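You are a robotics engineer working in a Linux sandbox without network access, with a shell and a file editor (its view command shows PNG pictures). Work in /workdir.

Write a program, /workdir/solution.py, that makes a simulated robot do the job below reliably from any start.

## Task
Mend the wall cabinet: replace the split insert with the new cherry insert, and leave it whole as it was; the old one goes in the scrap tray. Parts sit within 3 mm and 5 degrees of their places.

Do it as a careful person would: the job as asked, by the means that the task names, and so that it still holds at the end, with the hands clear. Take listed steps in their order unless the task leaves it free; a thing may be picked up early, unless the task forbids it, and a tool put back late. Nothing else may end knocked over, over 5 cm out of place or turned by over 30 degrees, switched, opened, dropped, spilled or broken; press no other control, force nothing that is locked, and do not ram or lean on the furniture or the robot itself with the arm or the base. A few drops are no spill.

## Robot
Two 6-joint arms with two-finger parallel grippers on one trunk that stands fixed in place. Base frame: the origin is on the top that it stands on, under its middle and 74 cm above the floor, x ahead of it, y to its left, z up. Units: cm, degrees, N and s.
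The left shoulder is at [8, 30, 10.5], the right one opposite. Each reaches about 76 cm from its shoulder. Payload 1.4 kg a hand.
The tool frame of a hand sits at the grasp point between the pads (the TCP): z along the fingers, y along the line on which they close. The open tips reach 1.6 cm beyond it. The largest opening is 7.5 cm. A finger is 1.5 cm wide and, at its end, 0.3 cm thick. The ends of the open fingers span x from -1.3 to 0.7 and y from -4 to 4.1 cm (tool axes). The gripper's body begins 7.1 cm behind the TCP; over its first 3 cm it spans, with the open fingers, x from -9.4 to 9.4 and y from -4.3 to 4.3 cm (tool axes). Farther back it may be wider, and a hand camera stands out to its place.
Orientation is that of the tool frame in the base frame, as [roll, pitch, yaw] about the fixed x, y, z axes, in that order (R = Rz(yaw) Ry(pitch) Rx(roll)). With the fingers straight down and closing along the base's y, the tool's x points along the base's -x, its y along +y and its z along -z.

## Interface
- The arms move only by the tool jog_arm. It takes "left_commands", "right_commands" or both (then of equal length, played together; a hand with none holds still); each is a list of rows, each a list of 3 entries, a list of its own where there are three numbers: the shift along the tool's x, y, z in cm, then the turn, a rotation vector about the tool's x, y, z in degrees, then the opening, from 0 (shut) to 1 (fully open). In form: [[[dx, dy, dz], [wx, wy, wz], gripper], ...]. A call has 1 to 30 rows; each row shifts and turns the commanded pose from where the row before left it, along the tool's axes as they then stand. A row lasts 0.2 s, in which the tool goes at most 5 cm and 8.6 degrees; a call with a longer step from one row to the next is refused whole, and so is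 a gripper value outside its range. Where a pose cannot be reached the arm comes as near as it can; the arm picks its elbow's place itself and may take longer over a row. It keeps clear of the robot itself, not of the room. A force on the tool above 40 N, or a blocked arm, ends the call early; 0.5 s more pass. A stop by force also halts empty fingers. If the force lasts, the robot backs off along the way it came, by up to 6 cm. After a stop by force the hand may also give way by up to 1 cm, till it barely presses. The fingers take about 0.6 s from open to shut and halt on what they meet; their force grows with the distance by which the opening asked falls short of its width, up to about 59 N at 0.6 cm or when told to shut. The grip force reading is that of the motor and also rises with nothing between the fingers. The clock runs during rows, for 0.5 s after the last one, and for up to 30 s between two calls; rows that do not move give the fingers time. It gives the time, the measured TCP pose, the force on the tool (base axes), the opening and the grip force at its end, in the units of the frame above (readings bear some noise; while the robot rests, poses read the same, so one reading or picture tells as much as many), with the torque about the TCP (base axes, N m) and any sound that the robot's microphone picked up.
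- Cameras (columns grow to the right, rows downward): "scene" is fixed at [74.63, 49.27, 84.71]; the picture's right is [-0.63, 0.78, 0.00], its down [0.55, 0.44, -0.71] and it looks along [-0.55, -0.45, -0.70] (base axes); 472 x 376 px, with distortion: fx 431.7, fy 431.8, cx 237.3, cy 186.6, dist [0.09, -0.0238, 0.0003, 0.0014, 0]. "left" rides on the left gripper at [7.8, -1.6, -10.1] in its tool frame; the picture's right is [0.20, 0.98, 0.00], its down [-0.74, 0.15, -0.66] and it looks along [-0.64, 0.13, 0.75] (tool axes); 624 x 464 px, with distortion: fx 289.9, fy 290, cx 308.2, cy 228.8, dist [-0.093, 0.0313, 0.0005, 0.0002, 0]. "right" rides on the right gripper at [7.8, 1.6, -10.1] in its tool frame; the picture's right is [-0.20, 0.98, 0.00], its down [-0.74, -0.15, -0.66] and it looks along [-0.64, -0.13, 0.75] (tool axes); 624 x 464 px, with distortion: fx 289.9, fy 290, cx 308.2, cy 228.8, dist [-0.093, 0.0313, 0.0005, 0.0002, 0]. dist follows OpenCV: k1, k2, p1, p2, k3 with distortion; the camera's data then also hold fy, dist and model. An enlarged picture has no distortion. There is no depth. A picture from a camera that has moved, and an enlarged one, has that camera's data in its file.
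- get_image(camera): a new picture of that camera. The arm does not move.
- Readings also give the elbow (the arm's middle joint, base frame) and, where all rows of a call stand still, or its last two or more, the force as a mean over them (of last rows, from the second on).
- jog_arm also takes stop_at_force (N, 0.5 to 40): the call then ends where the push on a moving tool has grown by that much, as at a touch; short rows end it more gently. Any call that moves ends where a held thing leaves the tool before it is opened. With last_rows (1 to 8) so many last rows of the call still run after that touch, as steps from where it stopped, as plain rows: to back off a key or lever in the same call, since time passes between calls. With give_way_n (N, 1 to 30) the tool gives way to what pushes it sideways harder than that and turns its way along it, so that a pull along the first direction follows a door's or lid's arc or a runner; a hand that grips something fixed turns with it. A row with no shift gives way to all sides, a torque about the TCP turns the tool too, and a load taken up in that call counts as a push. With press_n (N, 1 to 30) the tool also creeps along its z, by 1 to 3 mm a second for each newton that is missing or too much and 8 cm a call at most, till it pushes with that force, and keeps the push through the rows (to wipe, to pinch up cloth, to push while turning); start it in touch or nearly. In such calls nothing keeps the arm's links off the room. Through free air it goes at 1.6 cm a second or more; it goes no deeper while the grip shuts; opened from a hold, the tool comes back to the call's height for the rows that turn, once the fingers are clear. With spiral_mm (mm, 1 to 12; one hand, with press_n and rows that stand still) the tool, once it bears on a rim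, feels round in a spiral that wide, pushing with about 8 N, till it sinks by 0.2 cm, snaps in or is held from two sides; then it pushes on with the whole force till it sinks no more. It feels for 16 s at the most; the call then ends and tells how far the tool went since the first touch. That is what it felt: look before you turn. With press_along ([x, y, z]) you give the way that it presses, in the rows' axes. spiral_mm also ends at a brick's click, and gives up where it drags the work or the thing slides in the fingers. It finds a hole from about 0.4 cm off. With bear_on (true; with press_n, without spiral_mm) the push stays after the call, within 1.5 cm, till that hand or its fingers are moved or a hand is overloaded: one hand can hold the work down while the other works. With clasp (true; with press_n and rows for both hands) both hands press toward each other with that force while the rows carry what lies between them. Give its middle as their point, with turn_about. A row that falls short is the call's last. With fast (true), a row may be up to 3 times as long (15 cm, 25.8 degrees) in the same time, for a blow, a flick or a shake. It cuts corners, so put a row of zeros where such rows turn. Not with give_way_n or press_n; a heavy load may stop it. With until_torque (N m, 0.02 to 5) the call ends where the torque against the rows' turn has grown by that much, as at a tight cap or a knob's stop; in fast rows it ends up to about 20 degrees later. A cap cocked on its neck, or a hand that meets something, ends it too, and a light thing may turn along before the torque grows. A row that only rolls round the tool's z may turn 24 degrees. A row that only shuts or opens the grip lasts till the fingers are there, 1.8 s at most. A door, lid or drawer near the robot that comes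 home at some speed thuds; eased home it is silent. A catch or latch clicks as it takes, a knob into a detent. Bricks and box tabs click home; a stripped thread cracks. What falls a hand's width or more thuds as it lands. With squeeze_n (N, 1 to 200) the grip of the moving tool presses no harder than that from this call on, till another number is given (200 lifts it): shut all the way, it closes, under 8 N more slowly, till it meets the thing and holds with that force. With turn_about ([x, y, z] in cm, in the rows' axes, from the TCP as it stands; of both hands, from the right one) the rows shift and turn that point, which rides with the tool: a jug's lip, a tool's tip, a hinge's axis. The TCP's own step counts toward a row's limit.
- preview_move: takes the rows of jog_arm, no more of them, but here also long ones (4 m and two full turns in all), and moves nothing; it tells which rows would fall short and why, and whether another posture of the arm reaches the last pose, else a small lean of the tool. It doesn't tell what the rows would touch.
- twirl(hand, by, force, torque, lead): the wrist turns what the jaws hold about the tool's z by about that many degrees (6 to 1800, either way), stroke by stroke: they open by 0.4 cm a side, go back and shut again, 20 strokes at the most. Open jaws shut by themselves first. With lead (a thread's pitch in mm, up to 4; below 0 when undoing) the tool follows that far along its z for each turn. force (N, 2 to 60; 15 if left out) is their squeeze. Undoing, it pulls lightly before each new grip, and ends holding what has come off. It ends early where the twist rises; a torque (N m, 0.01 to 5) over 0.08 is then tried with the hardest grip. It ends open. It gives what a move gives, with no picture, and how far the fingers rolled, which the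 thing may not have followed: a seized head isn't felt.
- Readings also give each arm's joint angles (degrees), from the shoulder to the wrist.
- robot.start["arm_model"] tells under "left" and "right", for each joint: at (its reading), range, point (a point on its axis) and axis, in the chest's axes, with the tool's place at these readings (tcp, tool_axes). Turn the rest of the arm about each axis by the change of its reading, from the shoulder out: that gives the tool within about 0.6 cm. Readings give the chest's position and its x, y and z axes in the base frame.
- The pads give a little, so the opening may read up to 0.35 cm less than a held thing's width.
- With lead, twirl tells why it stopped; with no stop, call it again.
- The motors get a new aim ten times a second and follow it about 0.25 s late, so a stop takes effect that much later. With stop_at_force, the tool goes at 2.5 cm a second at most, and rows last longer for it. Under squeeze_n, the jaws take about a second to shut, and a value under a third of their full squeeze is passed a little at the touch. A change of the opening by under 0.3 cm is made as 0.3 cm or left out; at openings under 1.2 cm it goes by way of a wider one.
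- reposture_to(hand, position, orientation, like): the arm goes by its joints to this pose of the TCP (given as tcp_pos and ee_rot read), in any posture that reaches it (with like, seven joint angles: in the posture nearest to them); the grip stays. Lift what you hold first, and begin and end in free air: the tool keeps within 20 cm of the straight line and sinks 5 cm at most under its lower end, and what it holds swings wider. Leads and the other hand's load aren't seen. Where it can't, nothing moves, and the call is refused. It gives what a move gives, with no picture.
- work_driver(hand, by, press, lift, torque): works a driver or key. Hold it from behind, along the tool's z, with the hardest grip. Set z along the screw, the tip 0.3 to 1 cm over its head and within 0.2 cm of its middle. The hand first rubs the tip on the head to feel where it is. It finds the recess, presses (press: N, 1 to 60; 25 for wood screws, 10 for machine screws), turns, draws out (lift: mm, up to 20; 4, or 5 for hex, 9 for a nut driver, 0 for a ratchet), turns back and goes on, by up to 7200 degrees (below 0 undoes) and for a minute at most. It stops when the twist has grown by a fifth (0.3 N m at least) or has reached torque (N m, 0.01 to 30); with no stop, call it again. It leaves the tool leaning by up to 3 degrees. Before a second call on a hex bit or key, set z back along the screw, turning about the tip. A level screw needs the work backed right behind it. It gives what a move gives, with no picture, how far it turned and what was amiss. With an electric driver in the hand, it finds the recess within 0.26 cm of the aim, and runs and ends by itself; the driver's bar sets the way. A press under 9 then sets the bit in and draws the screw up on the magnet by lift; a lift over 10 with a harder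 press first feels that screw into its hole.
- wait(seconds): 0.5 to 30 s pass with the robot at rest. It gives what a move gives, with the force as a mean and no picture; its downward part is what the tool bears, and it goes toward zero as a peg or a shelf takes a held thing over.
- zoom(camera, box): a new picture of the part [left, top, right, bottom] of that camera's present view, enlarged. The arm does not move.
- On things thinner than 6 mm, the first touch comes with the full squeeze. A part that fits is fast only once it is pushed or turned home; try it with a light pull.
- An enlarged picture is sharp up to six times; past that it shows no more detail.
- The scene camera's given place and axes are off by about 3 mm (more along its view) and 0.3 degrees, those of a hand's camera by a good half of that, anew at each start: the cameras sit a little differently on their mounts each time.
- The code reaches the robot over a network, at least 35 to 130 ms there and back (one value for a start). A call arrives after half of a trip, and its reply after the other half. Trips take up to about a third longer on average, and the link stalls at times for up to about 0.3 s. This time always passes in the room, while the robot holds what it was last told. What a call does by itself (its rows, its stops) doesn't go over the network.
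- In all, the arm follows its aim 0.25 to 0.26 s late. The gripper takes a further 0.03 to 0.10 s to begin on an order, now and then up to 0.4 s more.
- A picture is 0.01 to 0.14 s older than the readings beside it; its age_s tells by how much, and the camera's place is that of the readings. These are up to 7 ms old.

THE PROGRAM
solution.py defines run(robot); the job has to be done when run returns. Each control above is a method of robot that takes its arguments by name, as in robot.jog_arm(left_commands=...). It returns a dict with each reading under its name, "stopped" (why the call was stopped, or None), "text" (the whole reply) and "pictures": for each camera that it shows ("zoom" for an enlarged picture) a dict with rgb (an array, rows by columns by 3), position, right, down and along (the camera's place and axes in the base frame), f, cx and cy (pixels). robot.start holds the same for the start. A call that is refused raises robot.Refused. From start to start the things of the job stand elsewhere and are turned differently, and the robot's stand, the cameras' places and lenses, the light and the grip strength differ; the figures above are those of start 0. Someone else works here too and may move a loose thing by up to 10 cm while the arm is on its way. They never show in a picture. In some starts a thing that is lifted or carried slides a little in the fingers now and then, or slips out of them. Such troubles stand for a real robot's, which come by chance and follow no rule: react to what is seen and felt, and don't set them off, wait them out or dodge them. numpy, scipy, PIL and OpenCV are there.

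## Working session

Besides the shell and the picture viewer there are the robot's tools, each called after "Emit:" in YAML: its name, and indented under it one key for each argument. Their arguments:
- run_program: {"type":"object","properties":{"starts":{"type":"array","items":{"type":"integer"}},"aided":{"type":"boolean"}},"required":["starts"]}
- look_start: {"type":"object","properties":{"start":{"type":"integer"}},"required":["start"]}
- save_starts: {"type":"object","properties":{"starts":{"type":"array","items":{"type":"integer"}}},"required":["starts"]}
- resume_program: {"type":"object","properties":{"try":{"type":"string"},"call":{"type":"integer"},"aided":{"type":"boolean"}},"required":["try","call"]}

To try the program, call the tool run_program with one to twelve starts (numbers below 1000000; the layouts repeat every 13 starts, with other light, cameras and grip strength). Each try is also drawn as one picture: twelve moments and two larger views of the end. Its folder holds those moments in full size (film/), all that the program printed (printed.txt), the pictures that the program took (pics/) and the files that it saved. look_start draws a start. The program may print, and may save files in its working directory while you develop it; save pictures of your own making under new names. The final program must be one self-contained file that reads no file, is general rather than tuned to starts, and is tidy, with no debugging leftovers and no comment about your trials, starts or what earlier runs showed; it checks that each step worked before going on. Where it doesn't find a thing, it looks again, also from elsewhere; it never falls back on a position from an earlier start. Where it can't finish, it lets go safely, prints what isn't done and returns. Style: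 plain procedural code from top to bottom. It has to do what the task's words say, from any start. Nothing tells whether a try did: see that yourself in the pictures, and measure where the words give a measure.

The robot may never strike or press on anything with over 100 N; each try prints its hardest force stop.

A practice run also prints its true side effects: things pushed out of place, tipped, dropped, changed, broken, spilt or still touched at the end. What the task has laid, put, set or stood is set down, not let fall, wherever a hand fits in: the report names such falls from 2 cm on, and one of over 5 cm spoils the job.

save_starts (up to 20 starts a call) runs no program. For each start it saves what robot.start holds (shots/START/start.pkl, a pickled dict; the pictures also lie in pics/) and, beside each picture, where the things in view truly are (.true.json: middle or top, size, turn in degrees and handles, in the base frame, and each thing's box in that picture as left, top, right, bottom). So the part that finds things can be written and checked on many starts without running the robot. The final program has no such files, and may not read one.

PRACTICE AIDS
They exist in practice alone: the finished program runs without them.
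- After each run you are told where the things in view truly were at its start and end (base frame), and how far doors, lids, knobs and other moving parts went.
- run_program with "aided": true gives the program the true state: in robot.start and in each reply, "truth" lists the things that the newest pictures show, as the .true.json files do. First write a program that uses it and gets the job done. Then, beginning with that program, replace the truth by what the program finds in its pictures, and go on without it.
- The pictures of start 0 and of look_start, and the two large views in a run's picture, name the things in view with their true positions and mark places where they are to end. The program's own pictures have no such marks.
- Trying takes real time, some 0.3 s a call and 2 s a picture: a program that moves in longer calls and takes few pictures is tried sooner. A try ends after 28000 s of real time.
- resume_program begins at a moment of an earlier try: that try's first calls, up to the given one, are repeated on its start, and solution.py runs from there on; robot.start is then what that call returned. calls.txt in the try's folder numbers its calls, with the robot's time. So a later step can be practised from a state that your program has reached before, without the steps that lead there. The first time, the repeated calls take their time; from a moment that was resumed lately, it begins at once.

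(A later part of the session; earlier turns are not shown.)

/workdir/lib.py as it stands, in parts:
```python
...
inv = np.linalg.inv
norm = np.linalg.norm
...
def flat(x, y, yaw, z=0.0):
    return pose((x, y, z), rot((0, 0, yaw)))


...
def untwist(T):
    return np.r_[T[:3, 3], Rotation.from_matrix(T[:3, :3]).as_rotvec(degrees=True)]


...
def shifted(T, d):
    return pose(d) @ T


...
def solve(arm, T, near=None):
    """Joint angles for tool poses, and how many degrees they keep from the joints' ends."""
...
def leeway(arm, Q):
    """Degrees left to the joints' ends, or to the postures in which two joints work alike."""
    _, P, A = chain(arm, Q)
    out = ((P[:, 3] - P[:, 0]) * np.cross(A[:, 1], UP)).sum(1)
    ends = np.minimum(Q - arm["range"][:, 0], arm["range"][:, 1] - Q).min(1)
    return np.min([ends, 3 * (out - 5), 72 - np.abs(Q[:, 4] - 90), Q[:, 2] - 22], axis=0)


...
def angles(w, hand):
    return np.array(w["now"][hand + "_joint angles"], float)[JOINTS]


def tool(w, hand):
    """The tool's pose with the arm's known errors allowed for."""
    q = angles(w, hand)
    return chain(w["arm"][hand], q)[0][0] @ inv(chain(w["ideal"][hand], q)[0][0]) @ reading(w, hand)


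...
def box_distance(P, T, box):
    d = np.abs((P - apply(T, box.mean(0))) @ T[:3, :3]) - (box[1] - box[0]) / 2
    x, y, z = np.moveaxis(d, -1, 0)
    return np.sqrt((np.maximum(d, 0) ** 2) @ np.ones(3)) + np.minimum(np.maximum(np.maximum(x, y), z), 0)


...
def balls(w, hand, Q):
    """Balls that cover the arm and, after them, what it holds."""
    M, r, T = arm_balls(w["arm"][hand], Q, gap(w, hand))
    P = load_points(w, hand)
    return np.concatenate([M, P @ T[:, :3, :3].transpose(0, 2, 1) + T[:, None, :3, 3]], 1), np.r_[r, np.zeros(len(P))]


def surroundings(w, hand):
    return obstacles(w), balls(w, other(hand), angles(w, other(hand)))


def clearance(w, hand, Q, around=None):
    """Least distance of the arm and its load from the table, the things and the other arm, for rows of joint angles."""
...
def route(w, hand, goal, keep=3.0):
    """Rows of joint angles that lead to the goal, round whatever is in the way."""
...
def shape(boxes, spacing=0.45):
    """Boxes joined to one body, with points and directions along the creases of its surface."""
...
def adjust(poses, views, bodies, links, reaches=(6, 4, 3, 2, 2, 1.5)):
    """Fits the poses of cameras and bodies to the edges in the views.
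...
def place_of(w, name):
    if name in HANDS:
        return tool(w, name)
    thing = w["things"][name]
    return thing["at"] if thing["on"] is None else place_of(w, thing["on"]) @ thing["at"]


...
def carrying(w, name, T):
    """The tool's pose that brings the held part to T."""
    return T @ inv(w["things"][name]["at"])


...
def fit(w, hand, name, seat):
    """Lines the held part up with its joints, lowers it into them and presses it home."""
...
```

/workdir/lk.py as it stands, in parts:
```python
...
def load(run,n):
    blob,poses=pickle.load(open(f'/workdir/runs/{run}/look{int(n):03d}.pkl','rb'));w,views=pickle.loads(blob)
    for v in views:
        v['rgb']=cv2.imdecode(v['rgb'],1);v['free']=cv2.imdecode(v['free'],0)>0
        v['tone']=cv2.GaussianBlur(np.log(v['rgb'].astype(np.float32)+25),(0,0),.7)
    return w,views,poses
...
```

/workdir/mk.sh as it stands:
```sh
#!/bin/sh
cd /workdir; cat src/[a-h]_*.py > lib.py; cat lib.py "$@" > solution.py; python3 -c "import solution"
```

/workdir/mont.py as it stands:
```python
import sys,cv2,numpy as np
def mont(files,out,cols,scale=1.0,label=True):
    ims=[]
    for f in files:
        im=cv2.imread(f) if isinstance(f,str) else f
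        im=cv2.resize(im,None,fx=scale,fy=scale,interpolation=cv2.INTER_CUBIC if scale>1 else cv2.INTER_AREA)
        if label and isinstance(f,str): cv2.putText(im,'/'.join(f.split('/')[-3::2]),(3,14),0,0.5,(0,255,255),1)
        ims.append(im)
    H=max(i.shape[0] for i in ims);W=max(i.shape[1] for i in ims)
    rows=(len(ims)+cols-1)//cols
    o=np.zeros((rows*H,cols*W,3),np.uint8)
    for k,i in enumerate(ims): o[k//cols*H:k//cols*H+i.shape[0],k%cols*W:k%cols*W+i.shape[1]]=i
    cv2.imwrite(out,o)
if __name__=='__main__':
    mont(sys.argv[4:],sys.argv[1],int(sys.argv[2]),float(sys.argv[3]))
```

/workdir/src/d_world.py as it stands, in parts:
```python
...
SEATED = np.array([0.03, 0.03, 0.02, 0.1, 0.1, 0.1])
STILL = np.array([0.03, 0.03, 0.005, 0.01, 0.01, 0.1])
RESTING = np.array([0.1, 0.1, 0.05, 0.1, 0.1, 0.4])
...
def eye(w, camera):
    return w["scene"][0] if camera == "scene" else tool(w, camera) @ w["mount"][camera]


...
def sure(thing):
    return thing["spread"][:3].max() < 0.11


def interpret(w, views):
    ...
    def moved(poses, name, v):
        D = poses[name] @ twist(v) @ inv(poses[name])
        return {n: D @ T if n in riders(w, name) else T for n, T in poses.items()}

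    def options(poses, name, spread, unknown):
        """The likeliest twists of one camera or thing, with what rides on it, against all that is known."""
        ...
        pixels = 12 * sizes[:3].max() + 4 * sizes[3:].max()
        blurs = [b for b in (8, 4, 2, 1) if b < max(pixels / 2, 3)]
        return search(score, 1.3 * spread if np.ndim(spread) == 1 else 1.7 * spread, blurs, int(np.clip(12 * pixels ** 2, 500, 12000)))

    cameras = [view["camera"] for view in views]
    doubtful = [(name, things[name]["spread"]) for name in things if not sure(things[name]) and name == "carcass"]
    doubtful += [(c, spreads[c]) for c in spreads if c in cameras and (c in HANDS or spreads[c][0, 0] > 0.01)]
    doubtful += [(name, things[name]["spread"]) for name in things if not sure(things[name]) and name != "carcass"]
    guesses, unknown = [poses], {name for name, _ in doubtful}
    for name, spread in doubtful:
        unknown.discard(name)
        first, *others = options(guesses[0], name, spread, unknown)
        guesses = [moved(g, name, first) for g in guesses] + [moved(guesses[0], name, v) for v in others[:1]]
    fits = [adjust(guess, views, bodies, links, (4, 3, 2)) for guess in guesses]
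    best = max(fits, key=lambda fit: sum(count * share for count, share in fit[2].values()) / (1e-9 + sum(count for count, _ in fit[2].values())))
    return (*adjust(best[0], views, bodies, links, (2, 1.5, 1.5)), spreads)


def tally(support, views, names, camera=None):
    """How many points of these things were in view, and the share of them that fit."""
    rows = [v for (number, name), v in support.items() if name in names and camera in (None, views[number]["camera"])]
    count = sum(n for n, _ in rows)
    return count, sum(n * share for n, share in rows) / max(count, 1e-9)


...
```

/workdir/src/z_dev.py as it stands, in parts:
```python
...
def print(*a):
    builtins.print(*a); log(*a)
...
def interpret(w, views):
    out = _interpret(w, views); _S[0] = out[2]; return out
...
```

```bash
cd /workdir && cat src/f_hand.py; cat lg.sh lk.py t_world.py; ls runs | tail -20; ls
```

```text
# ---------------------------------------------------------------- handling

OPENING = 3.5
# For each kind of part: where the fingers may pinch it (x, choices of y and of z), its thickness there, the lift that
# frees it, and the heights over its seat at which it is first lined up and last lined up.
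HANDLING = {
    "board": {"pinch": (4.6, (-1, 0, 1), (2.8,)), "thick": 1.2, "lift": 4.0, "hover": (1.2, 0.8), "slack": 0.2},
    "rail": {"pinch": (0, (-4, -2.5, 2.5, 4), (1.85,)), "thick": 1.2, "lift": 4.5, "hover": (2.4, 1.1), "slack": 0.07},
    "insert": {"pinch": (0, (-1.5, 0, 1), (5.0, 5.4)), "thick": 0.4, "lift": 8.6, "hover": (7.5, 6.4), "slack": 0.1},
}


def handling(w, name):
    return HANDLING[w["things"][name]["kind"]]


def raised(T, height):
    return T @ pose((0, 0, height))


def lift_at(w, name, T):
    """How far the part has to rise to come free of this place."""
    return handling(w, name)["lift"] if T[2, 3] > 8 else 3.5


def plan_grip(w, hand, name, places):
    """The tool's pose on the part that suits all these places best, and the arm's postures there.

    The fingers close across the part's faces, lean along it, and pinch nothing else.
    """
    x, shifts, heights = handling(w, name)["pinch"]
    choices = np.array([(y, z, tilt, turn) for y in shifts for z in heights for tilt in range(0, 55, 3) for turn in (-90, 90)])
    G = np.array([pose((x, y, z), rot((0, 0, turn)) @ rot((0, 180 - tilt, 0))) for y, z, tilt, turn in choices])
    cost, postures = 0.3 * np.abs(choices[:, 0]) + 0.02 * np.abs(choices[:, 2] - 35), []
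    for T in places:
        (Q, low), (above, high) = (solve(w["arm"][hand], A @ G) for A in (T, raised(T, lift_at(w, name, T) + 1)))
        room = np.minimum(close_clearance(w, hand, Q, OPENING, solids_of(w, name) + [(T, body_of(w, name)["boxes"])]),
                          close_clearance(w, hand, Q, handling(w, name)["thick"], solids_of(w, name)))
        margin = np.minimum(low, high)
        cost += np.maximum(0, 14 - margin) / 6 + 4 * np.maximum(0, 0.6 - room) + 50 * ((margin < 0) | (room < 0))
        postures += [Q, above]
    if cost.min() > 50:
        raise Setback("the %s hand finds no grip on the %s" % (hand, name))
    return G[cost.argmin()], np.array(postures)[:, cost.argmin()]


def glance(w, name, *hands):
    """Looks at a thing with the scene camera and these hands."""
    observe(w, name, [take(w, hand) for hand in hands] + [take(w, "scene", span(w, base_of(w, name), 5))])


def measure_hold(w, hand, name, *watchers):
    """Sees how the part lies in the fingers, where it may have slid."""
    doubt(w, name, SLID)
    glance(w, name, hand, *watchers)
    doubt(w, name, GRIPPED)


def fetch(w, hand, name, goals):
    """Grips the part and lifts it free."""
    watchers = [other(hand)] if base_of(w, name) == "carcass" else []
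    thick, lift = handling(w, name)["thick"], lift_at(w, name, place_of(w, name))
    set_grip(w, hand, OPENING)
    for _ in range(4):
        T = place_of(w, name)
        G = plan_grip(w, hand, name, [T] + goals)[0]
        go(w, hand, raised(T, 0.4 * lift + 2.6) @ G)
        glance(w, name, hand, *watchers)
        if norm(untwist(inv(T) @ place_of(w, name)) * (1, 1, 1, 0.2, 0.2, 0.2)) < 1.2:
            break
    else:
        raise Setback("the %s does not stay in place" % name)
    T = place_of(w, name)
    glide(w, hand, [raised(T, 2) @ G, T @ G], 1.0)
    settle(w, hand, T @ G)
    set_grip(w, hand, 0)
    if not max(thick - 0.4, 0.15) < gap(w, hand) < thick + 0.3:
        set_grip(w, hand, OPENING)
        glide(w, hand, [raised(T, 5) @ G])
        raise Setback("the fingers missed the %s" % name)
    w["source"] = dict(w["things"][name])
    note(w, name, hand, inv(tool(w, hand)) @ T, GRIPPED)
    G = inv(T) @ tool(w, hand)
    glide(w, hand, [raised(T, 1) @ G], 0.5)
    settle(w, hand, raised(T, 1) @ G, 0.2, 1)
    glide(w, hand, [raised(T, lift) @ G], 1.0)
    measure_hold(w, hand, name, *watchers)
    stuck = watchers and came_along(w, w["last"][name] @ inv(T))
    if stuck:
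        touch_down(w, hand, name, T)
        release(w, hand, name, w["source"]["on"], w["source"]["at"], GRIPPED)
        raise Setback("the %s came up with the %s" % (stuck, name))


def came_along(w, move):
    """A part of the cabinet that the last look shows to have made that move, if there is one."""
    for name in riders(w, "carcass"):
        stayed, moved = (edge_score(w, name, T) for T in (w["last"][name], move @ w["last"][name]))
        if moved > max(stayed + 0.1, 0.45):
            return name
    return None


def carrying(w, name, T):
    """The tool's pose that brings the held part to T."""
    return T @ inv(w["things"][name]["at"])


def touch_down(w, hand, name, T):
    """Lowers the held part to T, and on until what is under it bears it."""
    glide(w, hand, [shifted(carrying(w, name, T), (0, 0, 0.4))], 0.5)
    Q = solve(w["arm"][hand], carrying(w, name, T), angles(w, hand))[0]
    follow(w, hand, chain(w["ideal"][hand], Q)[0], 0.3, 1.0, 1)
    for _ in range(4):
        height = reading(w, hand)[2, 3]
        follow(w, hand, [shifted(w["aim"][hand], (0, 0, -0.4))], 0.2, rest=1)
        if height - reading(w, hand)[2, 3] < 0.15:
            break


def release(w, hand, name, on, T, spread):
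    """Opens the fingers, with the part now at T on that thing, and lifts them off it."""
    note(w, name, on, T, spread)
    set_grip(w, hand, OPENING)
    glide(w, hand, [shifted(tool(w, hand), (0, 0, 5))], 1.5)


def park(w, hand, name, on, T):
    """Stands the held part at T on that thing, or on the bench."""
    go(w, hand, shifted(carrying(w, name, place_of(w, on) @ T if on else T), (0, 0, 4)))
    measure_hold(w, hand, name)
    if on:
        glance(w, on, hand)
    touch_down(w, hand, name, place_of(w, on) @ T if on else T)
    release(w, hand, name, on, T, NUDGED)
    glance(w, name, hand)
    doubt(w, name, RESTING)


def bare_place(w, hand, name, G):
    """The roomiest bare place on the bench at which the hand, gripping at G, can stand the part."""
    taken = ~w["bare"]
    for foot in [w["arm"][side]["point"][0] for side in HANDS] + [np.zeros(3)]:
        taken |= norm(BENCH[..., :2] - foot[:2], axis=2) < 9
    for thing in set(w["things"]) - set(riders(w, name)):
        taken |= box_distance(BENCH, place_of(w, thing), body_of(w, thing)["bounds"]) < 2
    room = sum(sign * cv2.distanceTransform(cells.astype(np.uint8), cv2.DIST_L2, 5) for sign, cells in ((1, ~taken), (-1, taken)))
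    (x0, y0, _), (x1, y1, _) = body_of(w, name)["bounds"]
    sole = np.mgrid[x0:x1:7j, y0:y1:17j, 0:1].reshape(3, -1).T
    places = twists(np.mgrid[4:44:1.0, -66:67:1.0, 0:1, 0:1, 0:1, -180:180:10].reshape(6, -1).T)
    places = places[room[tuple((places[:, :2, 3] - BENCH[0, 0, :2]).astype(int).T)] > (x1 - x0) / 2 - 1]
    cells = (sole @ places[:, :2, :3].transpose(0, 2, 1) + places[:, None, :2, 3] - BENCH[0, 0, :2]).round().astype(int)
    spare = room[cells[..., 0].clip(0, room.shape[0] - 1), cells[..., 1].clip(0, room.shape[1] - 1)]
    merit = np.minimum(spare.min(1), 3) + 2 * np.minimum(spare, 4).mean(1)
    merit -= 0.1 * np.maximum(0, norm(places[:, :3, 3] - w["arm"][hand]["point"][0], axis=1) - 35)
    merit += 0.2 * np.minimum(box_distance(places[:, :3, 3], place_of(w, "carcass"), SHAPES["carcass"]["bounds"]), 22)
    k = np.argsort(-merit)[:1500]
    k = k[spare[k].min(1) > -2]
    if len(k):
        (Q, low), (_, high) = (solve(w["arm"][hand], pose((0, 0, z)) @ places[k] @ G) for z in (0, 6))
        solids = [(T, [bounds]) for T, bounds in obstacles(w) if bounds[1, 2] > 1.5]
        ease = np.minimum(np.minimum(low, high) / 5, close_clearance(w, hand, Q, OPENING, solids) - 0.5)
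        if ease.max() > 0:
            return places[k[np.argmax(merit[k] + np.minimum(ease, 2.5) - 99 * (ease <= 0))]]
    raise Setback("there is no bare place for the %s" % name)


def lay_in_tray(w, hand, name):
    """Stands the insert aslant at one wall of the tray and lets it down along the lower finger."""
    def plan():
        leans = [(side, turn, slope) for side in (-1, 1) for turn in (0, 180) for slope in (55, 62, 70)]
        T = np.array([place_of(w, "tray") @ pose((-3.7 * side, 0, 0.5), rot((0, side * (90 - slope), 0)) @ rot((0, 0, turn)))
                      for side, turn, slope in leans])
        away = np.array([side * place_of(w, "tray")[:3, 0] for side, _, _ in leans])
        G, ease = carrying(w, name, T), 20
        for d in (0 * away, 0 * away + 7 * UP, 4 * away):
            Q, margin = solve(w["arm"][hand], twists(np.c_[d, 0 * d]) @ G)
            ease = np.min([ease + 0 * margin, margin, 15 * close_clearance(w, hand, Q, 4, solids_of(w, name, "tray"))], axis=0)
        k = np.argmax(ease - [0.1 * slope for _, _, slope in leans])
        return T[k], away[k], np.radians(leans[k][2])

    for _ in range(3):
        before = place_of(w, "tray")
        go(w, hand, shifted(carrying(w, name, plan()[0]), (0, 0, 6)))
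        measure_hold(w, hand, name)
        doubt(w, "tray", NUDGED)
        glance(w, "tray", hand)
        doubt(w, "tray", RESTING)
        if norm(before[:3, 3] - place_of(w, "tray")[:3, 3]) < 1.5:
            break
    T, away, slope = plan()
    settle(w, hand, shifted(carrying(w, name, T), (0, 0, 3)), 0.15)
    glide(w, hand, [carrying(w, name, T)], 0.5)
    tip = apply(tool(w, hand), (-0.5, 0, 1.7)) + 2 * (np.sin(slope) * away - np.cos(slope) * UP) - T[:3, 3]
    note(w, name, "tray", inv(place_of(w, "tray")) @ pose(T[:3, 3] + 0.1 * UP, np.c_[np.cross(T[:3, 1], away), T[:3, 1], away]),
         (0.1, 0.7, 0.5, 4, 2, 0.5))
    set_grip(w, hand, 4)
    G = shifted(tool(w, hand), (7.3 - tip @ away) * away + (1.3 - tip[2]) * UP)
    glide(w, hand, [G], 0.5)
    glide(w, hand, [shifted(G, (0, 0, 3) + 0.3 * away), shifted(G, (0, 0, 10))], 1.5)
    glance(w, name, hand)
    doubt(w, name, RESTING)
    x, y, z = apply(w["things"][name]["at"], (0, 0, 3.45))
    if seen(w, name)[1] < 0.35 or abs(x) > 2.5 or abs(y) > 3 or z > 2:
        print("The split insert is not seen lying flat in the tray.")


def seat_of(w, seat):
    """Where a part belongs. An insert goes by the grooves of the muntin and the stile, which have some play."""
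    T = place_of(w, "carcass") @ SEATS[seat]
    if "insert" not in seat:
        return T
    side = np.sign(SEATS[seat][1, 3])
    a = apply(place_of(w, "muntin"), (0, 0.7 * side, 5.8))
    b = apply(place_of(w, seat.replace("insert", "stile")), (0, -0.8, 14.4))
    return flat(*(a + b)[:2] / 2, np.degrees(np.arctan2(*(side * (b - a))[1::-1])) - 90, T[2, 3])


def watch_seat(w, hand, name, seat, places):
    """Places the other hand where it sees the joints of this seat and leaves room for the work."""
    planned = plan_grip(w, hand, name, places)[1]
    y = SEATS[seat][1, 3]
    if "insert" in seat:
        face(w, other(hand), place_of(w, "carcass"), corners(box(4.6, 4.6, y - 8, y + 8, 16, 23)), 25, 35, 24, planned)
    else:
        face(w, other(hand), place_of(w, "carcass"), corners(box(-6, 6, -16, 16, 10, 23)), 45, 15, 32, planned)


def peer(w, hand, name, seat):
    """Looks closely at the joints; gives the part's offset from its seat."""
    C, watcher, y = place_of(w, "carcass"), other(hand), SEATS[seat][1, 3]
    side = w["arm"][watcher]["side"]
    if "insert" in seat:
        details = [(watcher, box(3.6, 5.6, end - 2.5, end + 2.5, 16, 21)) for end in (y - 5.75, y + 5.75)]
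        details.append((hand, box(2.6, 6.6, y + 5.75 * side - 3, y + 5.75 * side + 3, 15.5, 21.5)))
    else:
        details = [(watcher, box(2.6, 6.6, -2 * side, -16 * side, 17, 23)), (watcher, box(-2, 6, 10 * side, 16 * side, 17, 23))]
    views = [take(w, hand), take(w, watcher), take(w, "scene", apply(C, corners(box(-6, 6, -16, 16, 6, 27))))]
    observe(w, "carcass", views + [take(w, camera, apply(C, corners(b))) for camera, b in details])
    if seen(w, name)[1] < 0.4:
        doubt(w, name, SLID)
        learn(w, views)
        doubt(w, name, GRIPPED)
    return untwist(inv(seat_of(w, seat)) @ w["last"][name])


def line_up(w, hand, name, seat, height, tolerance):
    """Corrects and looks until the held part hangs that high over its seat; gives its offset."""
    length = body_of(w, name)["bounds"][1, 1]
    for look in range(5):
        glide(w, hand, [raised(seat_of(w, seat), height) @ inv(w["last"][name]) @ tool(w, hand)], 0.4)
        d = peer(w, hand, name, seat)
        error = max(abs(d[0]) + np.radians(abs(d[5])) * length, abs(d[1]), abs(d[2] - height) / 3)
        if error < tolerance * (1 + 0.2 * look):
            break
        if look and max(d[2] - height, np.radians(abs(d[3])) * length) > 0.4:
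            raise Setback("the %s has caught on the way in" % name)
    return d


def misfit(w, name, d):
    """How far the part's farthest corner lies from its place, for that offset."""
    P = corners(body_of(w, name)["bounds"])
    return norm(apply(twist(d), P) - P, axis=1).max()


def fit(w, hand, name, seat):
    """Lines the held part up with its joints, lowers it into them and presses it home."""
    high, low = handling(w, name)["hover"]
    G = carrying(w, name, raised(seat_of(w, seat), high + 2))
    if norm(tool(w, hand)[:2, 3] - G[:2, 3]) < 2.5:
        glide(w, hand, [G], 1.0)
    else:
        go(w, hand, G)
    measure_hold(w, hand, name, other(hand))
    line_up(w, hand, name, seat, high + 0.45, handling(w, name)["slack"])
    d = line_up(w, hand, name, seat, low + 0.25, 0.07)
    for height, step in ((low - 1, 0.3), (0, 0.8)) if low > 3 else ((0, 0.3),):
        glide(w, hand, [shifted(tool(w, hand), (0, 0, height - d[2]))], step)
        d = peer(w, hand, name, seat)
        if d[2] > height + 0.4:
            raise Setback("the %s did not go in" % name)
    follow(w, hand, [shifted(reading(w, hand), (0, 0, -0.6))], 0.3, 1.0, 1)
    release(w, hand, name, "carcass", SEATS[seat], GRIPPED)
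    if misfit(w, name, peer(w, hand, name, seat)) > 0.25:
        raise Setback("the %s does not sit right" % name)
    note(w, name, "carcass", SEATS[seat], SEATED)


def regain(w, hand, name):
    """Finds a part that has slipped out of the fingers."""
    source = w["source"]
    note(w, name, source["on"], source["at"], (0.3, 0.4, 0.4, 1.5, 3, 1.5))
    set_grip(w, hand, OPENING)
    glide(w, hand, [shifted(tool(w, hand), (0, 0, 3))])
    views = [take(w, camera) for camera in ("scene", *HANDS)]
    learn(w, views + [take(w, "scene", span(w, name, 8))])
    doubt(w, name, GRIPPED)
    if seen(w, name)[1] < 0.45:
        raise Trouble("the %s fell and was not found" % name)


def move_part(w, hand, name, goals, finish):
    """Fetches the part and finishes with it as told, and starts again where a step has not worked."""
    slipped = False
    for attempt in range(7):
        try:
            if slipped:
                regain(w, hand, name)
                slipped = False
            if w["things"][name]["on"] != hand:
                fetch(w, hand, name, goals())
            return finish()
        except Setback as setback:
            print("Trying again: %s." % setback)
            slipped = slipped or isinstance(setback, Slip)
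    raise Trouble("the %s could not be brought to its place" % name)
#!/bin/sh
# lg.sh run from to
sed -n "/$2/,/$3/p" /workdir/runs/$1/log.txt | sed 's/array//g; s/np\.//g; s/  */ /g' | cut -c1-190
"""lk.py run look... [-o] : montage of a look's views (with -o: overlay)"""
import sys,pickle,cv2,numpy as np,lib as S,dbg
from mont import mont
def load(run,n):
    blob,poses=pickle.load(open(f'/workdir/runs/{run}/look{int(n):03d}.pkl','rb'));w,views=pickle.loads(blob)
    for v in views:
        v['rgb']=cv2.imdecode(v['rgb'],1);v['free']=cv2.imdecode(v['free'],0)>0
        v['tone']=cv2.GaussianBlur(np.log(v['rgb'].astype(np.float32)+25),(0,0),.7)
    return w,views,poses
def over(w,v,poses,scale):
    im=cv2.resize(v['rgb'][:,:,::-1],None,fx=scale,fy=scale,interpolation=cv2.INTER_CUBIC)
    bodies={n:S.SHAPES[t['kind']] for n,t in w['things'].items()};solids=[(poses[n],b['boxes']) for n,b in bodies.items()];cam=poses[v['camera']]
    for n,b in bodies.items():
        c={'carcass':(0,255,0),'board':(255,0,255),'rail':(255,128,0),'insert':(0,0,255)}.get(w['things'][n]['kind'],(0,255,255))
        k=S.visible(v,cam,poses[n],b,solids)
        for u in (S.project(v,S.apply(S.inv(cam)@poses[n],b['points'][k]))+.5)*scale-.5: cv2.circle(im,tuple((u*16).astype(int)),12,c,-1,cv2.LINE_AA,4)
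    return im
if __name__=='__main__':
    a=[x for x in sys.argv[1:] if x[0]!='-'];ims=[];run=a[0]
    for n in a[1:]:
        if '_' in n: run=n;continue
        n,_,sel=n.partition(':');w,views,poses=load(run,n)
        for i,v in enumerate(views):
            if sel and str(i) not in sel: continue
            s=min(660/v['rgb'].shape[1],520/v['rgb'].shape[0])
            ims.append(over(w,v,poses,s) if '-o' in sys.argv else cv2.resize(v['rgb'][:,:,::-1],None,fx=s,fy=s,interpolation=cv2.INTER_CUBIC))
    mont(ims,'/workdir/v/m.png',min(3,len(ims)) if len(ims)!=4 else 2)
import sys,pickle,json,time,numpy as np,lib as S
np.set_printoptions(precision=2,suppress=True,linewidth=200)
class R: pass
def world(n):
    r=R();r.start=pickle.load(open(f'shots/{n}/start.pkl','rb'));r.get_image=lambda camera:{'pictures':r.start['pictures']}
    w=S.begin(r)
    th=[t for c in('scene','left') for t in json.load(open(f'shots/{n}/pics/000_{c}.true.json'))['things']]
    t=[t for t in th if 'carcass' in t['name']][0]
    S.note(w,'carcass',None,S.flat(*t['centre'][:2],t['yaw']-90),S.STILL)
    for k in S.SEATS: S.note(w,k,'carcass',S.SEATS[k],S.SEATED)
    x,y=(29,22.2) if n%13 in(0,2,6,12) else (29,27.2) if n%13 in(1,3,10) else (34,27.2)
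    S.note(w,'rack',None,S.flat(x-7.5,y,0),S.STILL);S.note(w,'new insert','rack',S.pose((7.5,0,.3)),S.SEATED)
    S.note(w,'tray',None,S.flat(x-7.3,y+14.3,90),S.STILL)
    return w
006_start0
007_start0
008_start0
009_start0
010_start0
011_start13
012_start26
013_start13
015_start0
015_start102
015_start8
016_start1
016_start102
016_start8
017_start1
017_start5
017_start6
017_start7
017_start8
017_start9
dbg.py
dv.py
fitdims.py
kin.py
lg.sh
lib.py
lk.py
meas.py
mk.sh
model0.py
mont.py
pics
runs
shots
solution.py
src
src_old
start0
t_find.py
t_world.py
trk.py
v
```

```bash
cd /workdir && cat runs/017_start6/log.txt | sed 's/array//g; s/np\.//g; s/  */ /g' | cut -c1-200 | tail -32; cat > t_r6.py <<'E'
import pickle,numpy as np,lib as S,time
np.set_printoptions(precision=2,suppress=True,linewidth=200)
w,_,_=pickle.load(open('runs/017_start6/cp_end.pkl','rb'))
for n in w['things']: print(n,w['things'][n]['on'],S.untwist(S.place_of(w,n)))
for h in S.HANDS: print(h,S.angles(w,h),S.untwist(S.tool(w,h)))
E
python3 t_r6.py
```

```text
 crack_depth ('left insert', 1.0)
 crack_depth ('right insert', 0.05)
 L004 t65 c21 1.8s L0/0.00(0.0,0.0) R137/0.74(0.6,0.7) S461/0.84 | car382/0.79 boa114/0.83 rai14/0.96
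 sweep [(1.18, 21.2, 22.0, 0.0), (1.11, 26.2, 22.0, 0.8), (1.01, 21.0, 22.4, -6.8)]
 L005 t65 c21 1.5s L455/0.71(0.8,0.7) R137/0.74(0.0,0.1) S564/0.84 | car383/0.79 boa114/0.83 rai14/0.96 rac557/0.73
 seek ('rack', True_, ([20.78, 22.27, 0. , 0. , 0. , 0.52]))
 sweep [(0.84, 21.0, 36.8, 89.2), (0.75, 20.9, 37.4, 83.2), (0.74, 29.4, 49.2, 0.8)]
 L006 t65 c21 1.7s L623/0.71(0.2,0.1) R137/0.74(0.0,0.1) S637/0.82 | car383/0.79 boa114/0.83 rai13/0.97 rac558/0.72 tra242/0.69
 seek ('tray', True_, ([20.86, 36.52, -0. , 0. , -0. , 90.2 ]))
 find_new_insert (True_, ([ 7.5 , 0. , 0.3 , -0.01, -0.55, -0.17]))
== step 1 call 21 t 64.7
 plan_grip ('board', ([4.6, 0. , 2.8]), 48, ([20., 8.]))
 bare_place [ 15. -51. 0. 0. 0. -90.]
 plan_grip ('board', ([4.6, 0. , 2.8]), 48, ([20., 8.]))
 plan_grip ('board', ([4.6, 0. , 2.8]), 48, ([20., 8., 26., 26.]))
 L007 t124 c32 3.4s L1006/0.78(0.3,0.4) R229/0.68(0.7,0.3) S1149/0.88 | car1005/0.79 boa607/0.78 rai71/0.96 rac165/0.94 tra108/0.72 nin80/0.83
 L008 t136 c41 5.0s L1113/0.73(0.1,0.1) R99/0.73(0.1,0.0) S1043/0.88 | car1012/0.76 boa521/0.82 rai240/0.75 rac72/0.99 tra29/0.70
 hold board [ 0.06 0.02 -0.04 -0.07 -0.03 -0.19] gap 1.18
Trying again: no free way for the right arm.
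Trying again: no free way for the right arm.
Trying again: no free way for the right arm.
Trying again: no free way for the right arm.
Trying again: no free way for the right arm.
Trying again: no free way for the right arm.
Trying again: no free way for the right arm.
FAILED take off the top board hand, "board", None, spot))
 ~~~~~~~~~^^^^^^^^^^^^^^^^^^^^^^^^^^^^^^^^^^^^^^^^^^^^^^^^^^^^^^^^^^^^^^^^^^^^^^^^^^^^^^
 File "solution.py", line 1456, in move_part
 raise Trouble("the %s could not be brought to its place" % name)
<run_path>.Trouble: the board could not be brought to its place

== step end call 41 t 136.0
carcass None [17.15 -7.26 -0.    0.    0.   14.61]
board right [17.2  -7.74 24.43 -1.19 -0.53 14.24]
rail carcass [21.6  -6.1  18.11  0.    0.   14.57]
muntin carcass [21.59 -6.08 12.3  -0.14 -0.05 14.86]
left stile carcass [18.28  6.68  3.7  -0.    0.   14.4 ]
right stile carcass [  24.91  -18.86    3.7     0.03   -0.11 -165.19]
left insert carcass [19.95  0.24 11.7   0.    0.   14.61]
right insert carcass [ 23.25 -12.44  11.7    0.     0.    14.61]
rack None [20.78 22.25 -0.01  0.03  0.03  0.31]
tray None [20.88 36.52 -0.01 -0.   -0.01 90.21]
new insert rack [28.31 22.29  0.27  0.02 -0.44  0.1 ]
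left [ 28.2   0.1  80.5  82.4  55.5 -82.5] [ 30.19   9.99  24.28 123.88  76.98 -30.15]
right [ 40.1  -8.5  83.7  77.9  50.1 -55. ] [  21.46   -6.56   27.33 -113.35   87.47   49.04]
```

```bash
cd /workdir && cat >> t_r6.py <<'E'
hand='right'
T=S.shifted(S.carrying(w,'board',S.flat(15,-51,-90)),(0,0,4))
Q,m=S.solve(w['arm'][hand],T);print(Q,m)
ends=np.array([S.angles(w,hand),Q[0]])
print(S.clearance(w,hand,ends),S.leeway(w['arm'][hand],ends))
L=np.linspace(*ends,30)
print(S.clearance(w,hand,L)); print(S.leeway(w['arm'][hand],L))
boxes,(N,s)=S.surroundings(w,hand)
M,r=S.balls(w,hand,ends)
for T,b in boxes: print(b.ravel(),(S.box_distance(M,T,b)-r).min(1))
print((S.cdist(M[0],N[0])-s-1-r[:,None]).min())
print(w['arm'][hand]['range'])
E
python3 t_r6.py | tail -28
```

```text
left [ 28.2   0.1  80.5  82.4  55.5 -82.5] [ 30.19   9.99  24.28 123.88  76.98 -30.15]
right [ 40.1  -8.5  83.7  77.9  50.1 -55. ] [  21.46   -6.56   27.33 -113.35   87.47   49.04]
[[-91.25  -0.17 123.18  57.62  43.53 -92.6 ]] [25.4]
[2.78 2.5 ] [10.1 25.4]
[ 2.78  1.91  1.27  0.51 -0.24 -0.83 -1.39 -1.93 -2.43 -0.76 -0.28  0.03  0.85  2.67  3.86  4.    2.88  2.61  2.54  0.78  0.98 -1.3  -1.55 -3.39 -1.96 -0.39  1.31  3.12  3.07  2.5 ]
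[10.1  10.8  11.5  12.2  12.9  13.6  14.3  14.99 15.69 16.39 17.09 17.79 18.49 19.19 19.89 20.59 21.29 21.99 22.69 23.39 24.09 24.78 25.48 26.18 26.66 26.44 26.21 25.99 25.76 25.4 ]
[ -6.   -16.     0.     6.    16.    21.25] [2.78 8.17]
[ -0.6 -14.6   0.    0.6  14.6   3. ] [ 3.2  17.99]
[-0.6 -1.3  0.   0.6  1.3  6.9] [ 5.28 25.03]
[-0.6 -1.4  0.   0.6  1.4 15.5] [ 5.06 35.22]
[-0.6 -1.4  0.   0.6  1.4 15.5] [ 5.54 18.05]
[-0.2  -5.75  0.    0.2   5.75  6.9 ] [ 5.74 26.81]
[-0.2  -5.75  0.    0.2   5.75  6.9 ] [ 6.01 19.27]
[-8.5 -6.5  0.   8.5  6.5  1.5] [23.54 47.93]
[-4.75 -7.5   0.    4.75  7.5   2.2 ] [31.43 62.92]
[-0.2  -5.75  0.    0.2   5.75  6.9 ] [20.53 51.1 ]
[-8. -4.  0.  2.  4. 80.] [ 5.87 23.16]
[-60. -90.   0.  -6.  90.  32.] [6.18 5.  ]
[ 12.  -90.    0.   36.   90.    1.5] [15.85  2.5 ]
[  38. -120.    0.  100.  -42.   17.] [24.35  7.  ]
[ 38.  42.   0. 100. 120.  17.] [38.5  76.81]
3.042437742638217
[[-148.  173.]
 [ -88.  118.]
 [   2.  175.]
 [ -88.   88.]
 [   2.  178.]
 [-118.  118.]]
```

```bash
cd /workdir && cat > t_r6b.py <<'E'
exec(open('t_r6.py').read().split("for n in w")[0])
hand='right'
T=S.shifted(S.carrying(w,'board',S.flat(15,-51,-90)),(0,0,4))
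Q,m=S.solve(w['arm'][hand],T)
for keep in (3,2.5,2,1.2):
    t=time.time()
    try: P=S.route(w,hand,Q[0],keep);print(keep,len(P),S.clearance(w,hand,P).min(),time.time()-t)
    except S.Setback as e: print(keep,e,time.time()-t)
ends=np.array([S.angles(w,hand),Q[0]])
L=np.linspace(*ends,30)
boxes,(N,s)=S.surroundings(w,hand)
M,r=S.balls(w,hand,L)
for T,b in boxes:
    d=(S.box_distance(M,T,b)-r).min(1)
    if d.min()<3: print(b.ravel(),d.round(0))
print((S.cdist(M.reshape(-1,3),N[0])-s-1).min(1).reshape(M.shape[:2]).__sub__(r).min(1).round(0))
load=r==0
print((S.norm(M[:, load, None] - M[:, None, r >= 4], axis=-1) - r[r >= 4]).min((1,2)).round(0))
E
python3 t_r6b.py
```

```text
3 no free way for the right arm 0.7378368377685547
2.5 no free way for the right arm 1.6228337287902832
2 79 2.0333789587891005 0.8786790370941162
1.2 63 1.3184252211624923 0.7144949436187744
[ -6.   -16.     0.     6.    16.    21.25] [ 3.  2.  1.  1. -0. -1. -1. -2. -2. -1. -0.  0.  1.  3.  4.  5.  6.  7.  7.  7.  7.  7.  7.  7.  7.  8.  8.  8.  8.  8.]
[ -0.6 -14.6   0.    0.6  14.6   3. ] [ 3.  2.  2.  1.  0. -1. -0.  0. -0.  0.  1.  1.  2.  4.  5.  7.  8. 10. 11. 13. 14. 16. 17. 17. 17. 17. 18. 18. 18. 18.]
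[-0.6 -1.3  0.   0.6  1.3  6.9] [ 5.  4.  4.  3.  2.  2.  1.  2.  4.  5.  7.  9. 11. 14. 15. 17. 19. 21. 23. 24. 24. 24. 24. 24. 24. 25. 25. 25. 25. 25.]
[-0.6 -1.4  0.   0.6  1.4 15.5] [ 5.  4.  3.  3.  2.  4.  6.  8. 11. 14. 16. 19. 21. 24. 26. 28. 31. 33. 34. 34. 34. 34. 34. 35. 35. 35. 35. 35. 35. 35.]
[-0.6 -1.4  0.   0.6  1.4 15.5] [ 6.  5.  4.  3.  3.  2.  1.  0.  1.  0.  1.  1.  3.  4.  5.  7.  8.  9. 11. 12. 14. 15. 16. 17. 17. 17. 18. 18. 18. 18.]
[-0.2  -5.75  0.    0.2   5.75  6.9 ] [ 6.  5.  4.  3.  2.  2.  2.  3.  5.  7.  9. 11. 13. 15. 17. 19. 21. 23. 25. 26. 26. 26. 26. 26. 26. 26. 26. 27. 27. 27.]
[-0.2  -5.75  0.    0.2   5.75  6.9 ] [ 6.  5.  4.  4.  3.  2.  1.  1. -0.  0.  1.  3.  5.  6.  7.  9. 10. 12. 13. 15. 16. 17. 18. 18. 19. 19. 19. 19. 19. 19.]
[ 12.  -90.    0.   36.   90.    1.5] [16. 16. 16. 16. 16. 16. 16. 16. 16. 16. 15. 14. 14. 13. 12. 12. 11. 10. 10.  9.  8.  8.  7.  6.  5.  5.  4.  4.  3.  3.]
[  38. -120.    0.  100.  -42.   17.] [24. 22. 21. 19. 17. 15. 13. 11.  9.  8.  8.  7.  7.  6.  6.  4.  3.  3.  3.  1.  1. -1. -2. -3. -2. -0.  1.  3.  5.  7.]
[ 3.  2.  2.  4.  3.  4.  6.  8.  9. 11. 13. 15. 17. 19. 22. 24. 27. 29. 32. 34. 36. 36. 36. 36. 36. 37. 37. 37. 37. 37.]
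[ 7.  7.  7.  8.  8.  8.  8.  9.  9.  9.  9. 10. 10. 10. 10. 11. 11. 11. 11. 11. 11. 11. 11. 11. 11. 10. 10. 10. 10. 10.]
```

```bash
cd /workdir && ./lg.sh 017_start8 "== step 4" "Trying" ; sed -n 1,60p dbg.py | head -40; cat mont.py
```

```text
== step 4 call 120 t 311.8
 plan_grip ('new insert', ([0., 0., 5.]), 48, ([10., 10., 23., 1.]))
 L021 t323 c125 1.2s L509/0.70(0.2,0.5) S1080/0.75 | car608/0.68 lin29/0.97 rac587/0.80 tra137/0.73 nin139/0.70
 L022 t333 c134 2.5s L532/0.67(0.1,0.2) S862/0.57 | car330/0.44 boa26/0.67 rai16/0.00 lin27/0.97 rac721/0.68 tra98/0.76 nin131/0.48
 hold new insert [ 0.12 0.25 -2.01 1.82 0.13 0.9 ] gap 0.34
Trying again: the left arm cannot reach that far.
import cv2,numpy as np
def overlay(S,view,poses,bodies,scale=2,crop=None):
    im=view['rgb'][:,:,::-1].copy();im[~view['free']]=(im[~view['free']]*.6+(60,0,0)).astype(np.uint8)
    im=cv2.resize(im,None,fx=scale,fy=scale,interpolation=cv2.INTER_CUBIC)
    solids=[(poses[n],b['boxes']) for n,b in bodies.items()];cam=poses[view['camera']];U=[]
    for c,(n,b) in zip([(0,255,0),(255,0,255),(255,128,0),(0,0,255),(0,255,255),(255,255,255)],bodies.items()):
        k=S.visible(view,cam,poses[n],b,solids)
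        uv=(S.project(view,S.apply(S.inv(cam)@poses[n],b['points'][k]))+.5)*scale-.5;U.append(uv)
        for u in uv: cv2.circle(im,tuple((u*16).astype(int)),10,c,-1,cv2.LINE_AA,4)
    if crop:
        U=np.vstack(U)
        if len(U):
            a=np.maximum(U.min(0)-crop,0).astype(int);b=(U.max(0)+crop).astype(int);im=im[a[1]:b[1],a[0]:b[0]]
    return im
import sys,cv2,numpy as np
def mont(files,out,cols,scale=1.0,label=True):
    ims=[]
    for f in files:
        im=cv2.imread(f) if isinstance(f,str) else f
        im=cv2.resize(im,None,fx=scale,fy=scale,interpolation=cv2.INTER_CUBIC if scale>1 else cv2.INTER_AREA)
        if label and isinstance(f,str): cv2.putText(im,'/'.join(f.split('/')[-3::2]),(3,14),0,0.5,(0,255,255),1)
        ims.append(im)
    H=max(i.shape[0] for i in ims);W=max(i.shape[1] for i in ims)
    rows=(len(ims)+cols-1)//cols
    o=np.zeros((rows*H,cols*W,3),np.uint8)
    for k,i in enumerate(ims): o[k//cols*H:k//cols*H+i.shape[0],k%cols*W:k%cols*W+i.shape[1]]=i
    cv2.imwrite(out,o)
if __name__=='__main__':
    mont(sys.argv[4:],sys.argv[1],int(sys.argv[2]),float(sys.argv[3]))
```

```bash
cd /workdir && python3 lk.py -o 017_start8 21 22
```

```text
(no output)
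```

View /workdir/v/m.png

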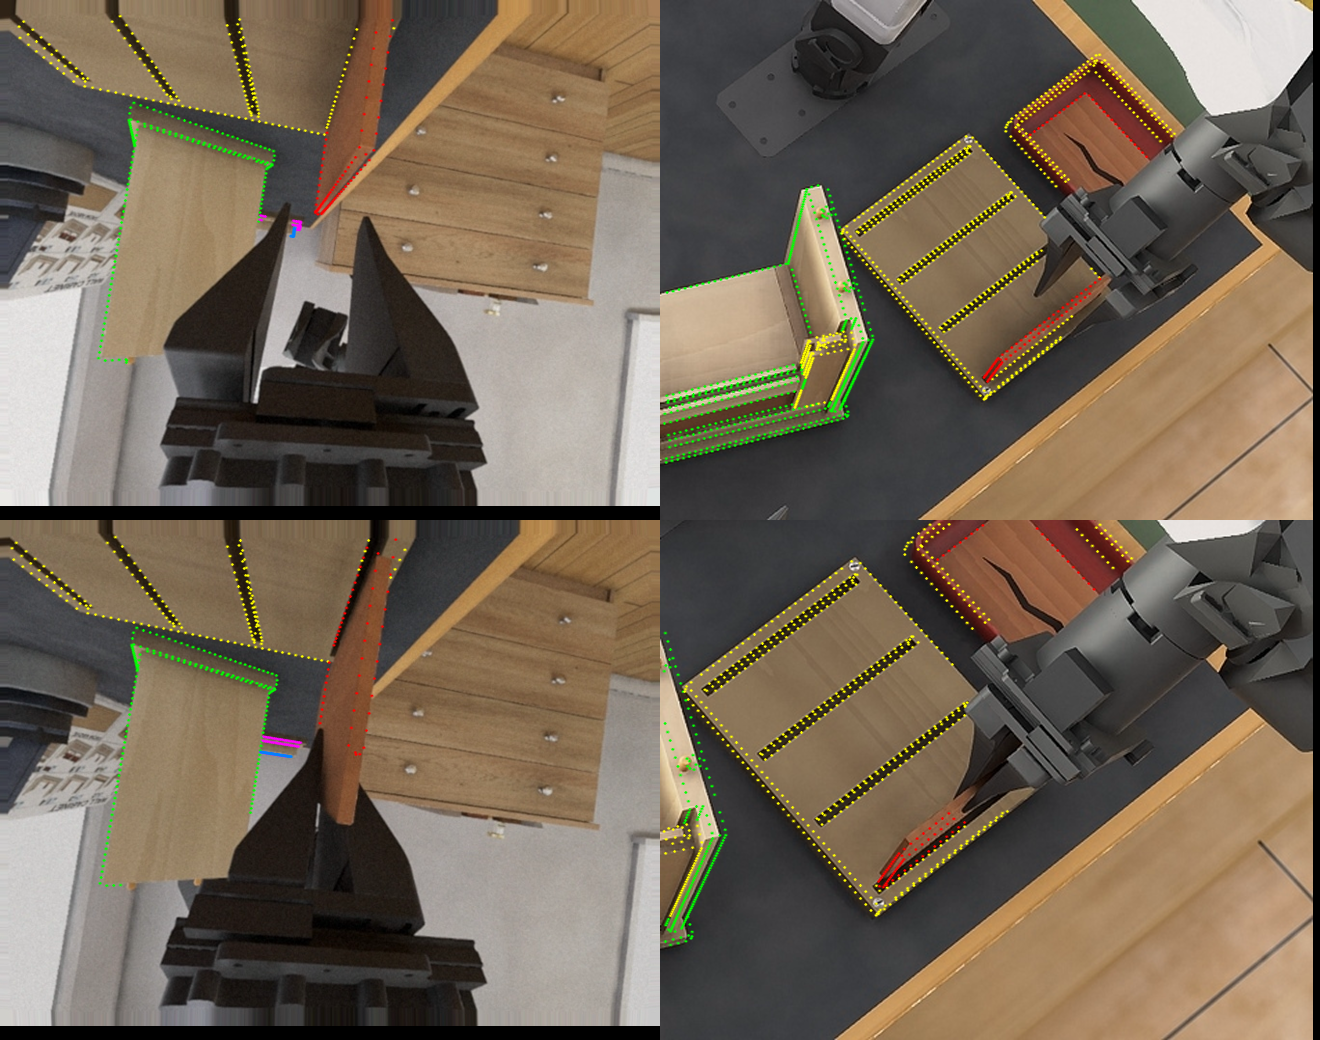

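```bash
cd /workdir && cp -r src src_ctx3 && python3 - <<'E'
import re
p='src/d_world.py';s=open(p).read()
old=s[s.index('    guesses, unknown = [poses], {name'):s.index('    return (*adjust(best[0]')]
new='''    guesses, unknown = [poses], {name for name, _ in doubtful}
    for name, spread in doubtful:
        unknown.discard(name)
        first, *others = options(guesses[0], name, spread, unknown)
        others = others[:1] + [np.zeros(6)] * (name in things and norm(first / spread) > 1)
        guesses = [moved(g, name, first) for g in guesses] + [moved(guesses[0], name, v) for v in others]

    def merit(fit):
        strays = [untwist(inv(Z) @ (inv(fit[0][a]) if a else np.eye(4)) @ fit[0][b]) / spread
                  for a, b, Z, spread in links if b in things and not sure(things[b])]
        return sum(count * (share - 0.5) for count, share in fit[2].values()) - 1.5 * np.sum(np.square(strays))

    best = max((adjust(guess, views, bodies, links, (4, 3, 2)) for guess in guesses), key=merit)
'''
s=s.replace(old,new)
s=s.replace('STILL = np.array([0.03, 0.03, 0.005, 0.01, 0.01, 0.1])','STILL = np.array([0.1, 0.1, 0.005, 0.01, 0.01, 0.4])')
open(p,'w').write(s)
E
./mk.sh src/z_dev.py; cat > t_hold.py <<'E'
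import sys,glob,time,numpy as np,lib as S
from lk import load
np.set_printoptions(precision=2,suppress=True,linewidth=200)
for run in sys.argv[1:]:
  for f in sorted(glob.glob(f'runs/{run}/look*.pkl')):
    n=int(f[-7:-4]);w,views,poses=load(run,n)
    held=[k for k,t in w['things'].items() if t['on'] in S.HANDS and not S.sure(t)]
    if not held: continue
    k=held[0];h=w['things'][k]['on'];A=w['things'][k]['at']
    old=S.untwist(S.inv(A)@w['mount'][h]@S.inv(poses[h])@poses[k])
    t=time.time();P,C,sup,_=S.interpret(w,views)
    new=S.untwist(S.inv(A)@w['mount'][h]@S.inv(P[h])@P[k])
    print(run,n,k,old,new if S.norm((new-old)[:3])>.1 else 'same','%d/%.2f'%S.tally(sup,views,[k]),'%.1fs'%(time.time()-t))
E
(python3 t_hold.py 017_start8 017_start1 > /tmp/a.txt & python3 t_hold.py 017_start7 017_start5 > /tmp/b.txt; wait); cat /tmp/a.txt /tmp/b.txt
```

```text
Traceback (most recent call last):
  File "/workdir/t_hold.py", line 11, in <module>
    t=time.time();P,C,sup,_=S.interpret(w,views)
                            ~~~~~~~~~~~^^^^^^^^^
  File "/workdir/lib.py", line 856, in interpret
    others = others[:1] + [np.zeros(6)] * (name in things and norm(first / spread) > 1)
                          ~~~~~~~~~~~~~~^~~~~~~~~~~~~~~~~~~~~~~~~~~~~~~~~~~~~~~~~~~~~~~
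TypeError: can't multiply sequence by non-int of type 'numpy.bool'
Traceback (most recent call last):
  File "/workdir/t_hold.py", line 11, in <module>
    t=time.time();P,C,sup,_=S.interpret(w,views)
                            ~~~~~~~~~~~^^^^^^^^^
  File "/workdir/lib.py", line 856, in interpret
    others = others[:1] + [np.zeros(6)] * (name in things and norm(first / spread) > 1)
                          ~~~~~~~~~~~~~~^~~~~~~~~~~~~~~~~~~~~~~~~~~~~~~~~~~~~~~~~~~~~~~
TypeError: can't multiply sequence by non-int of type 'numpy.bool'
```

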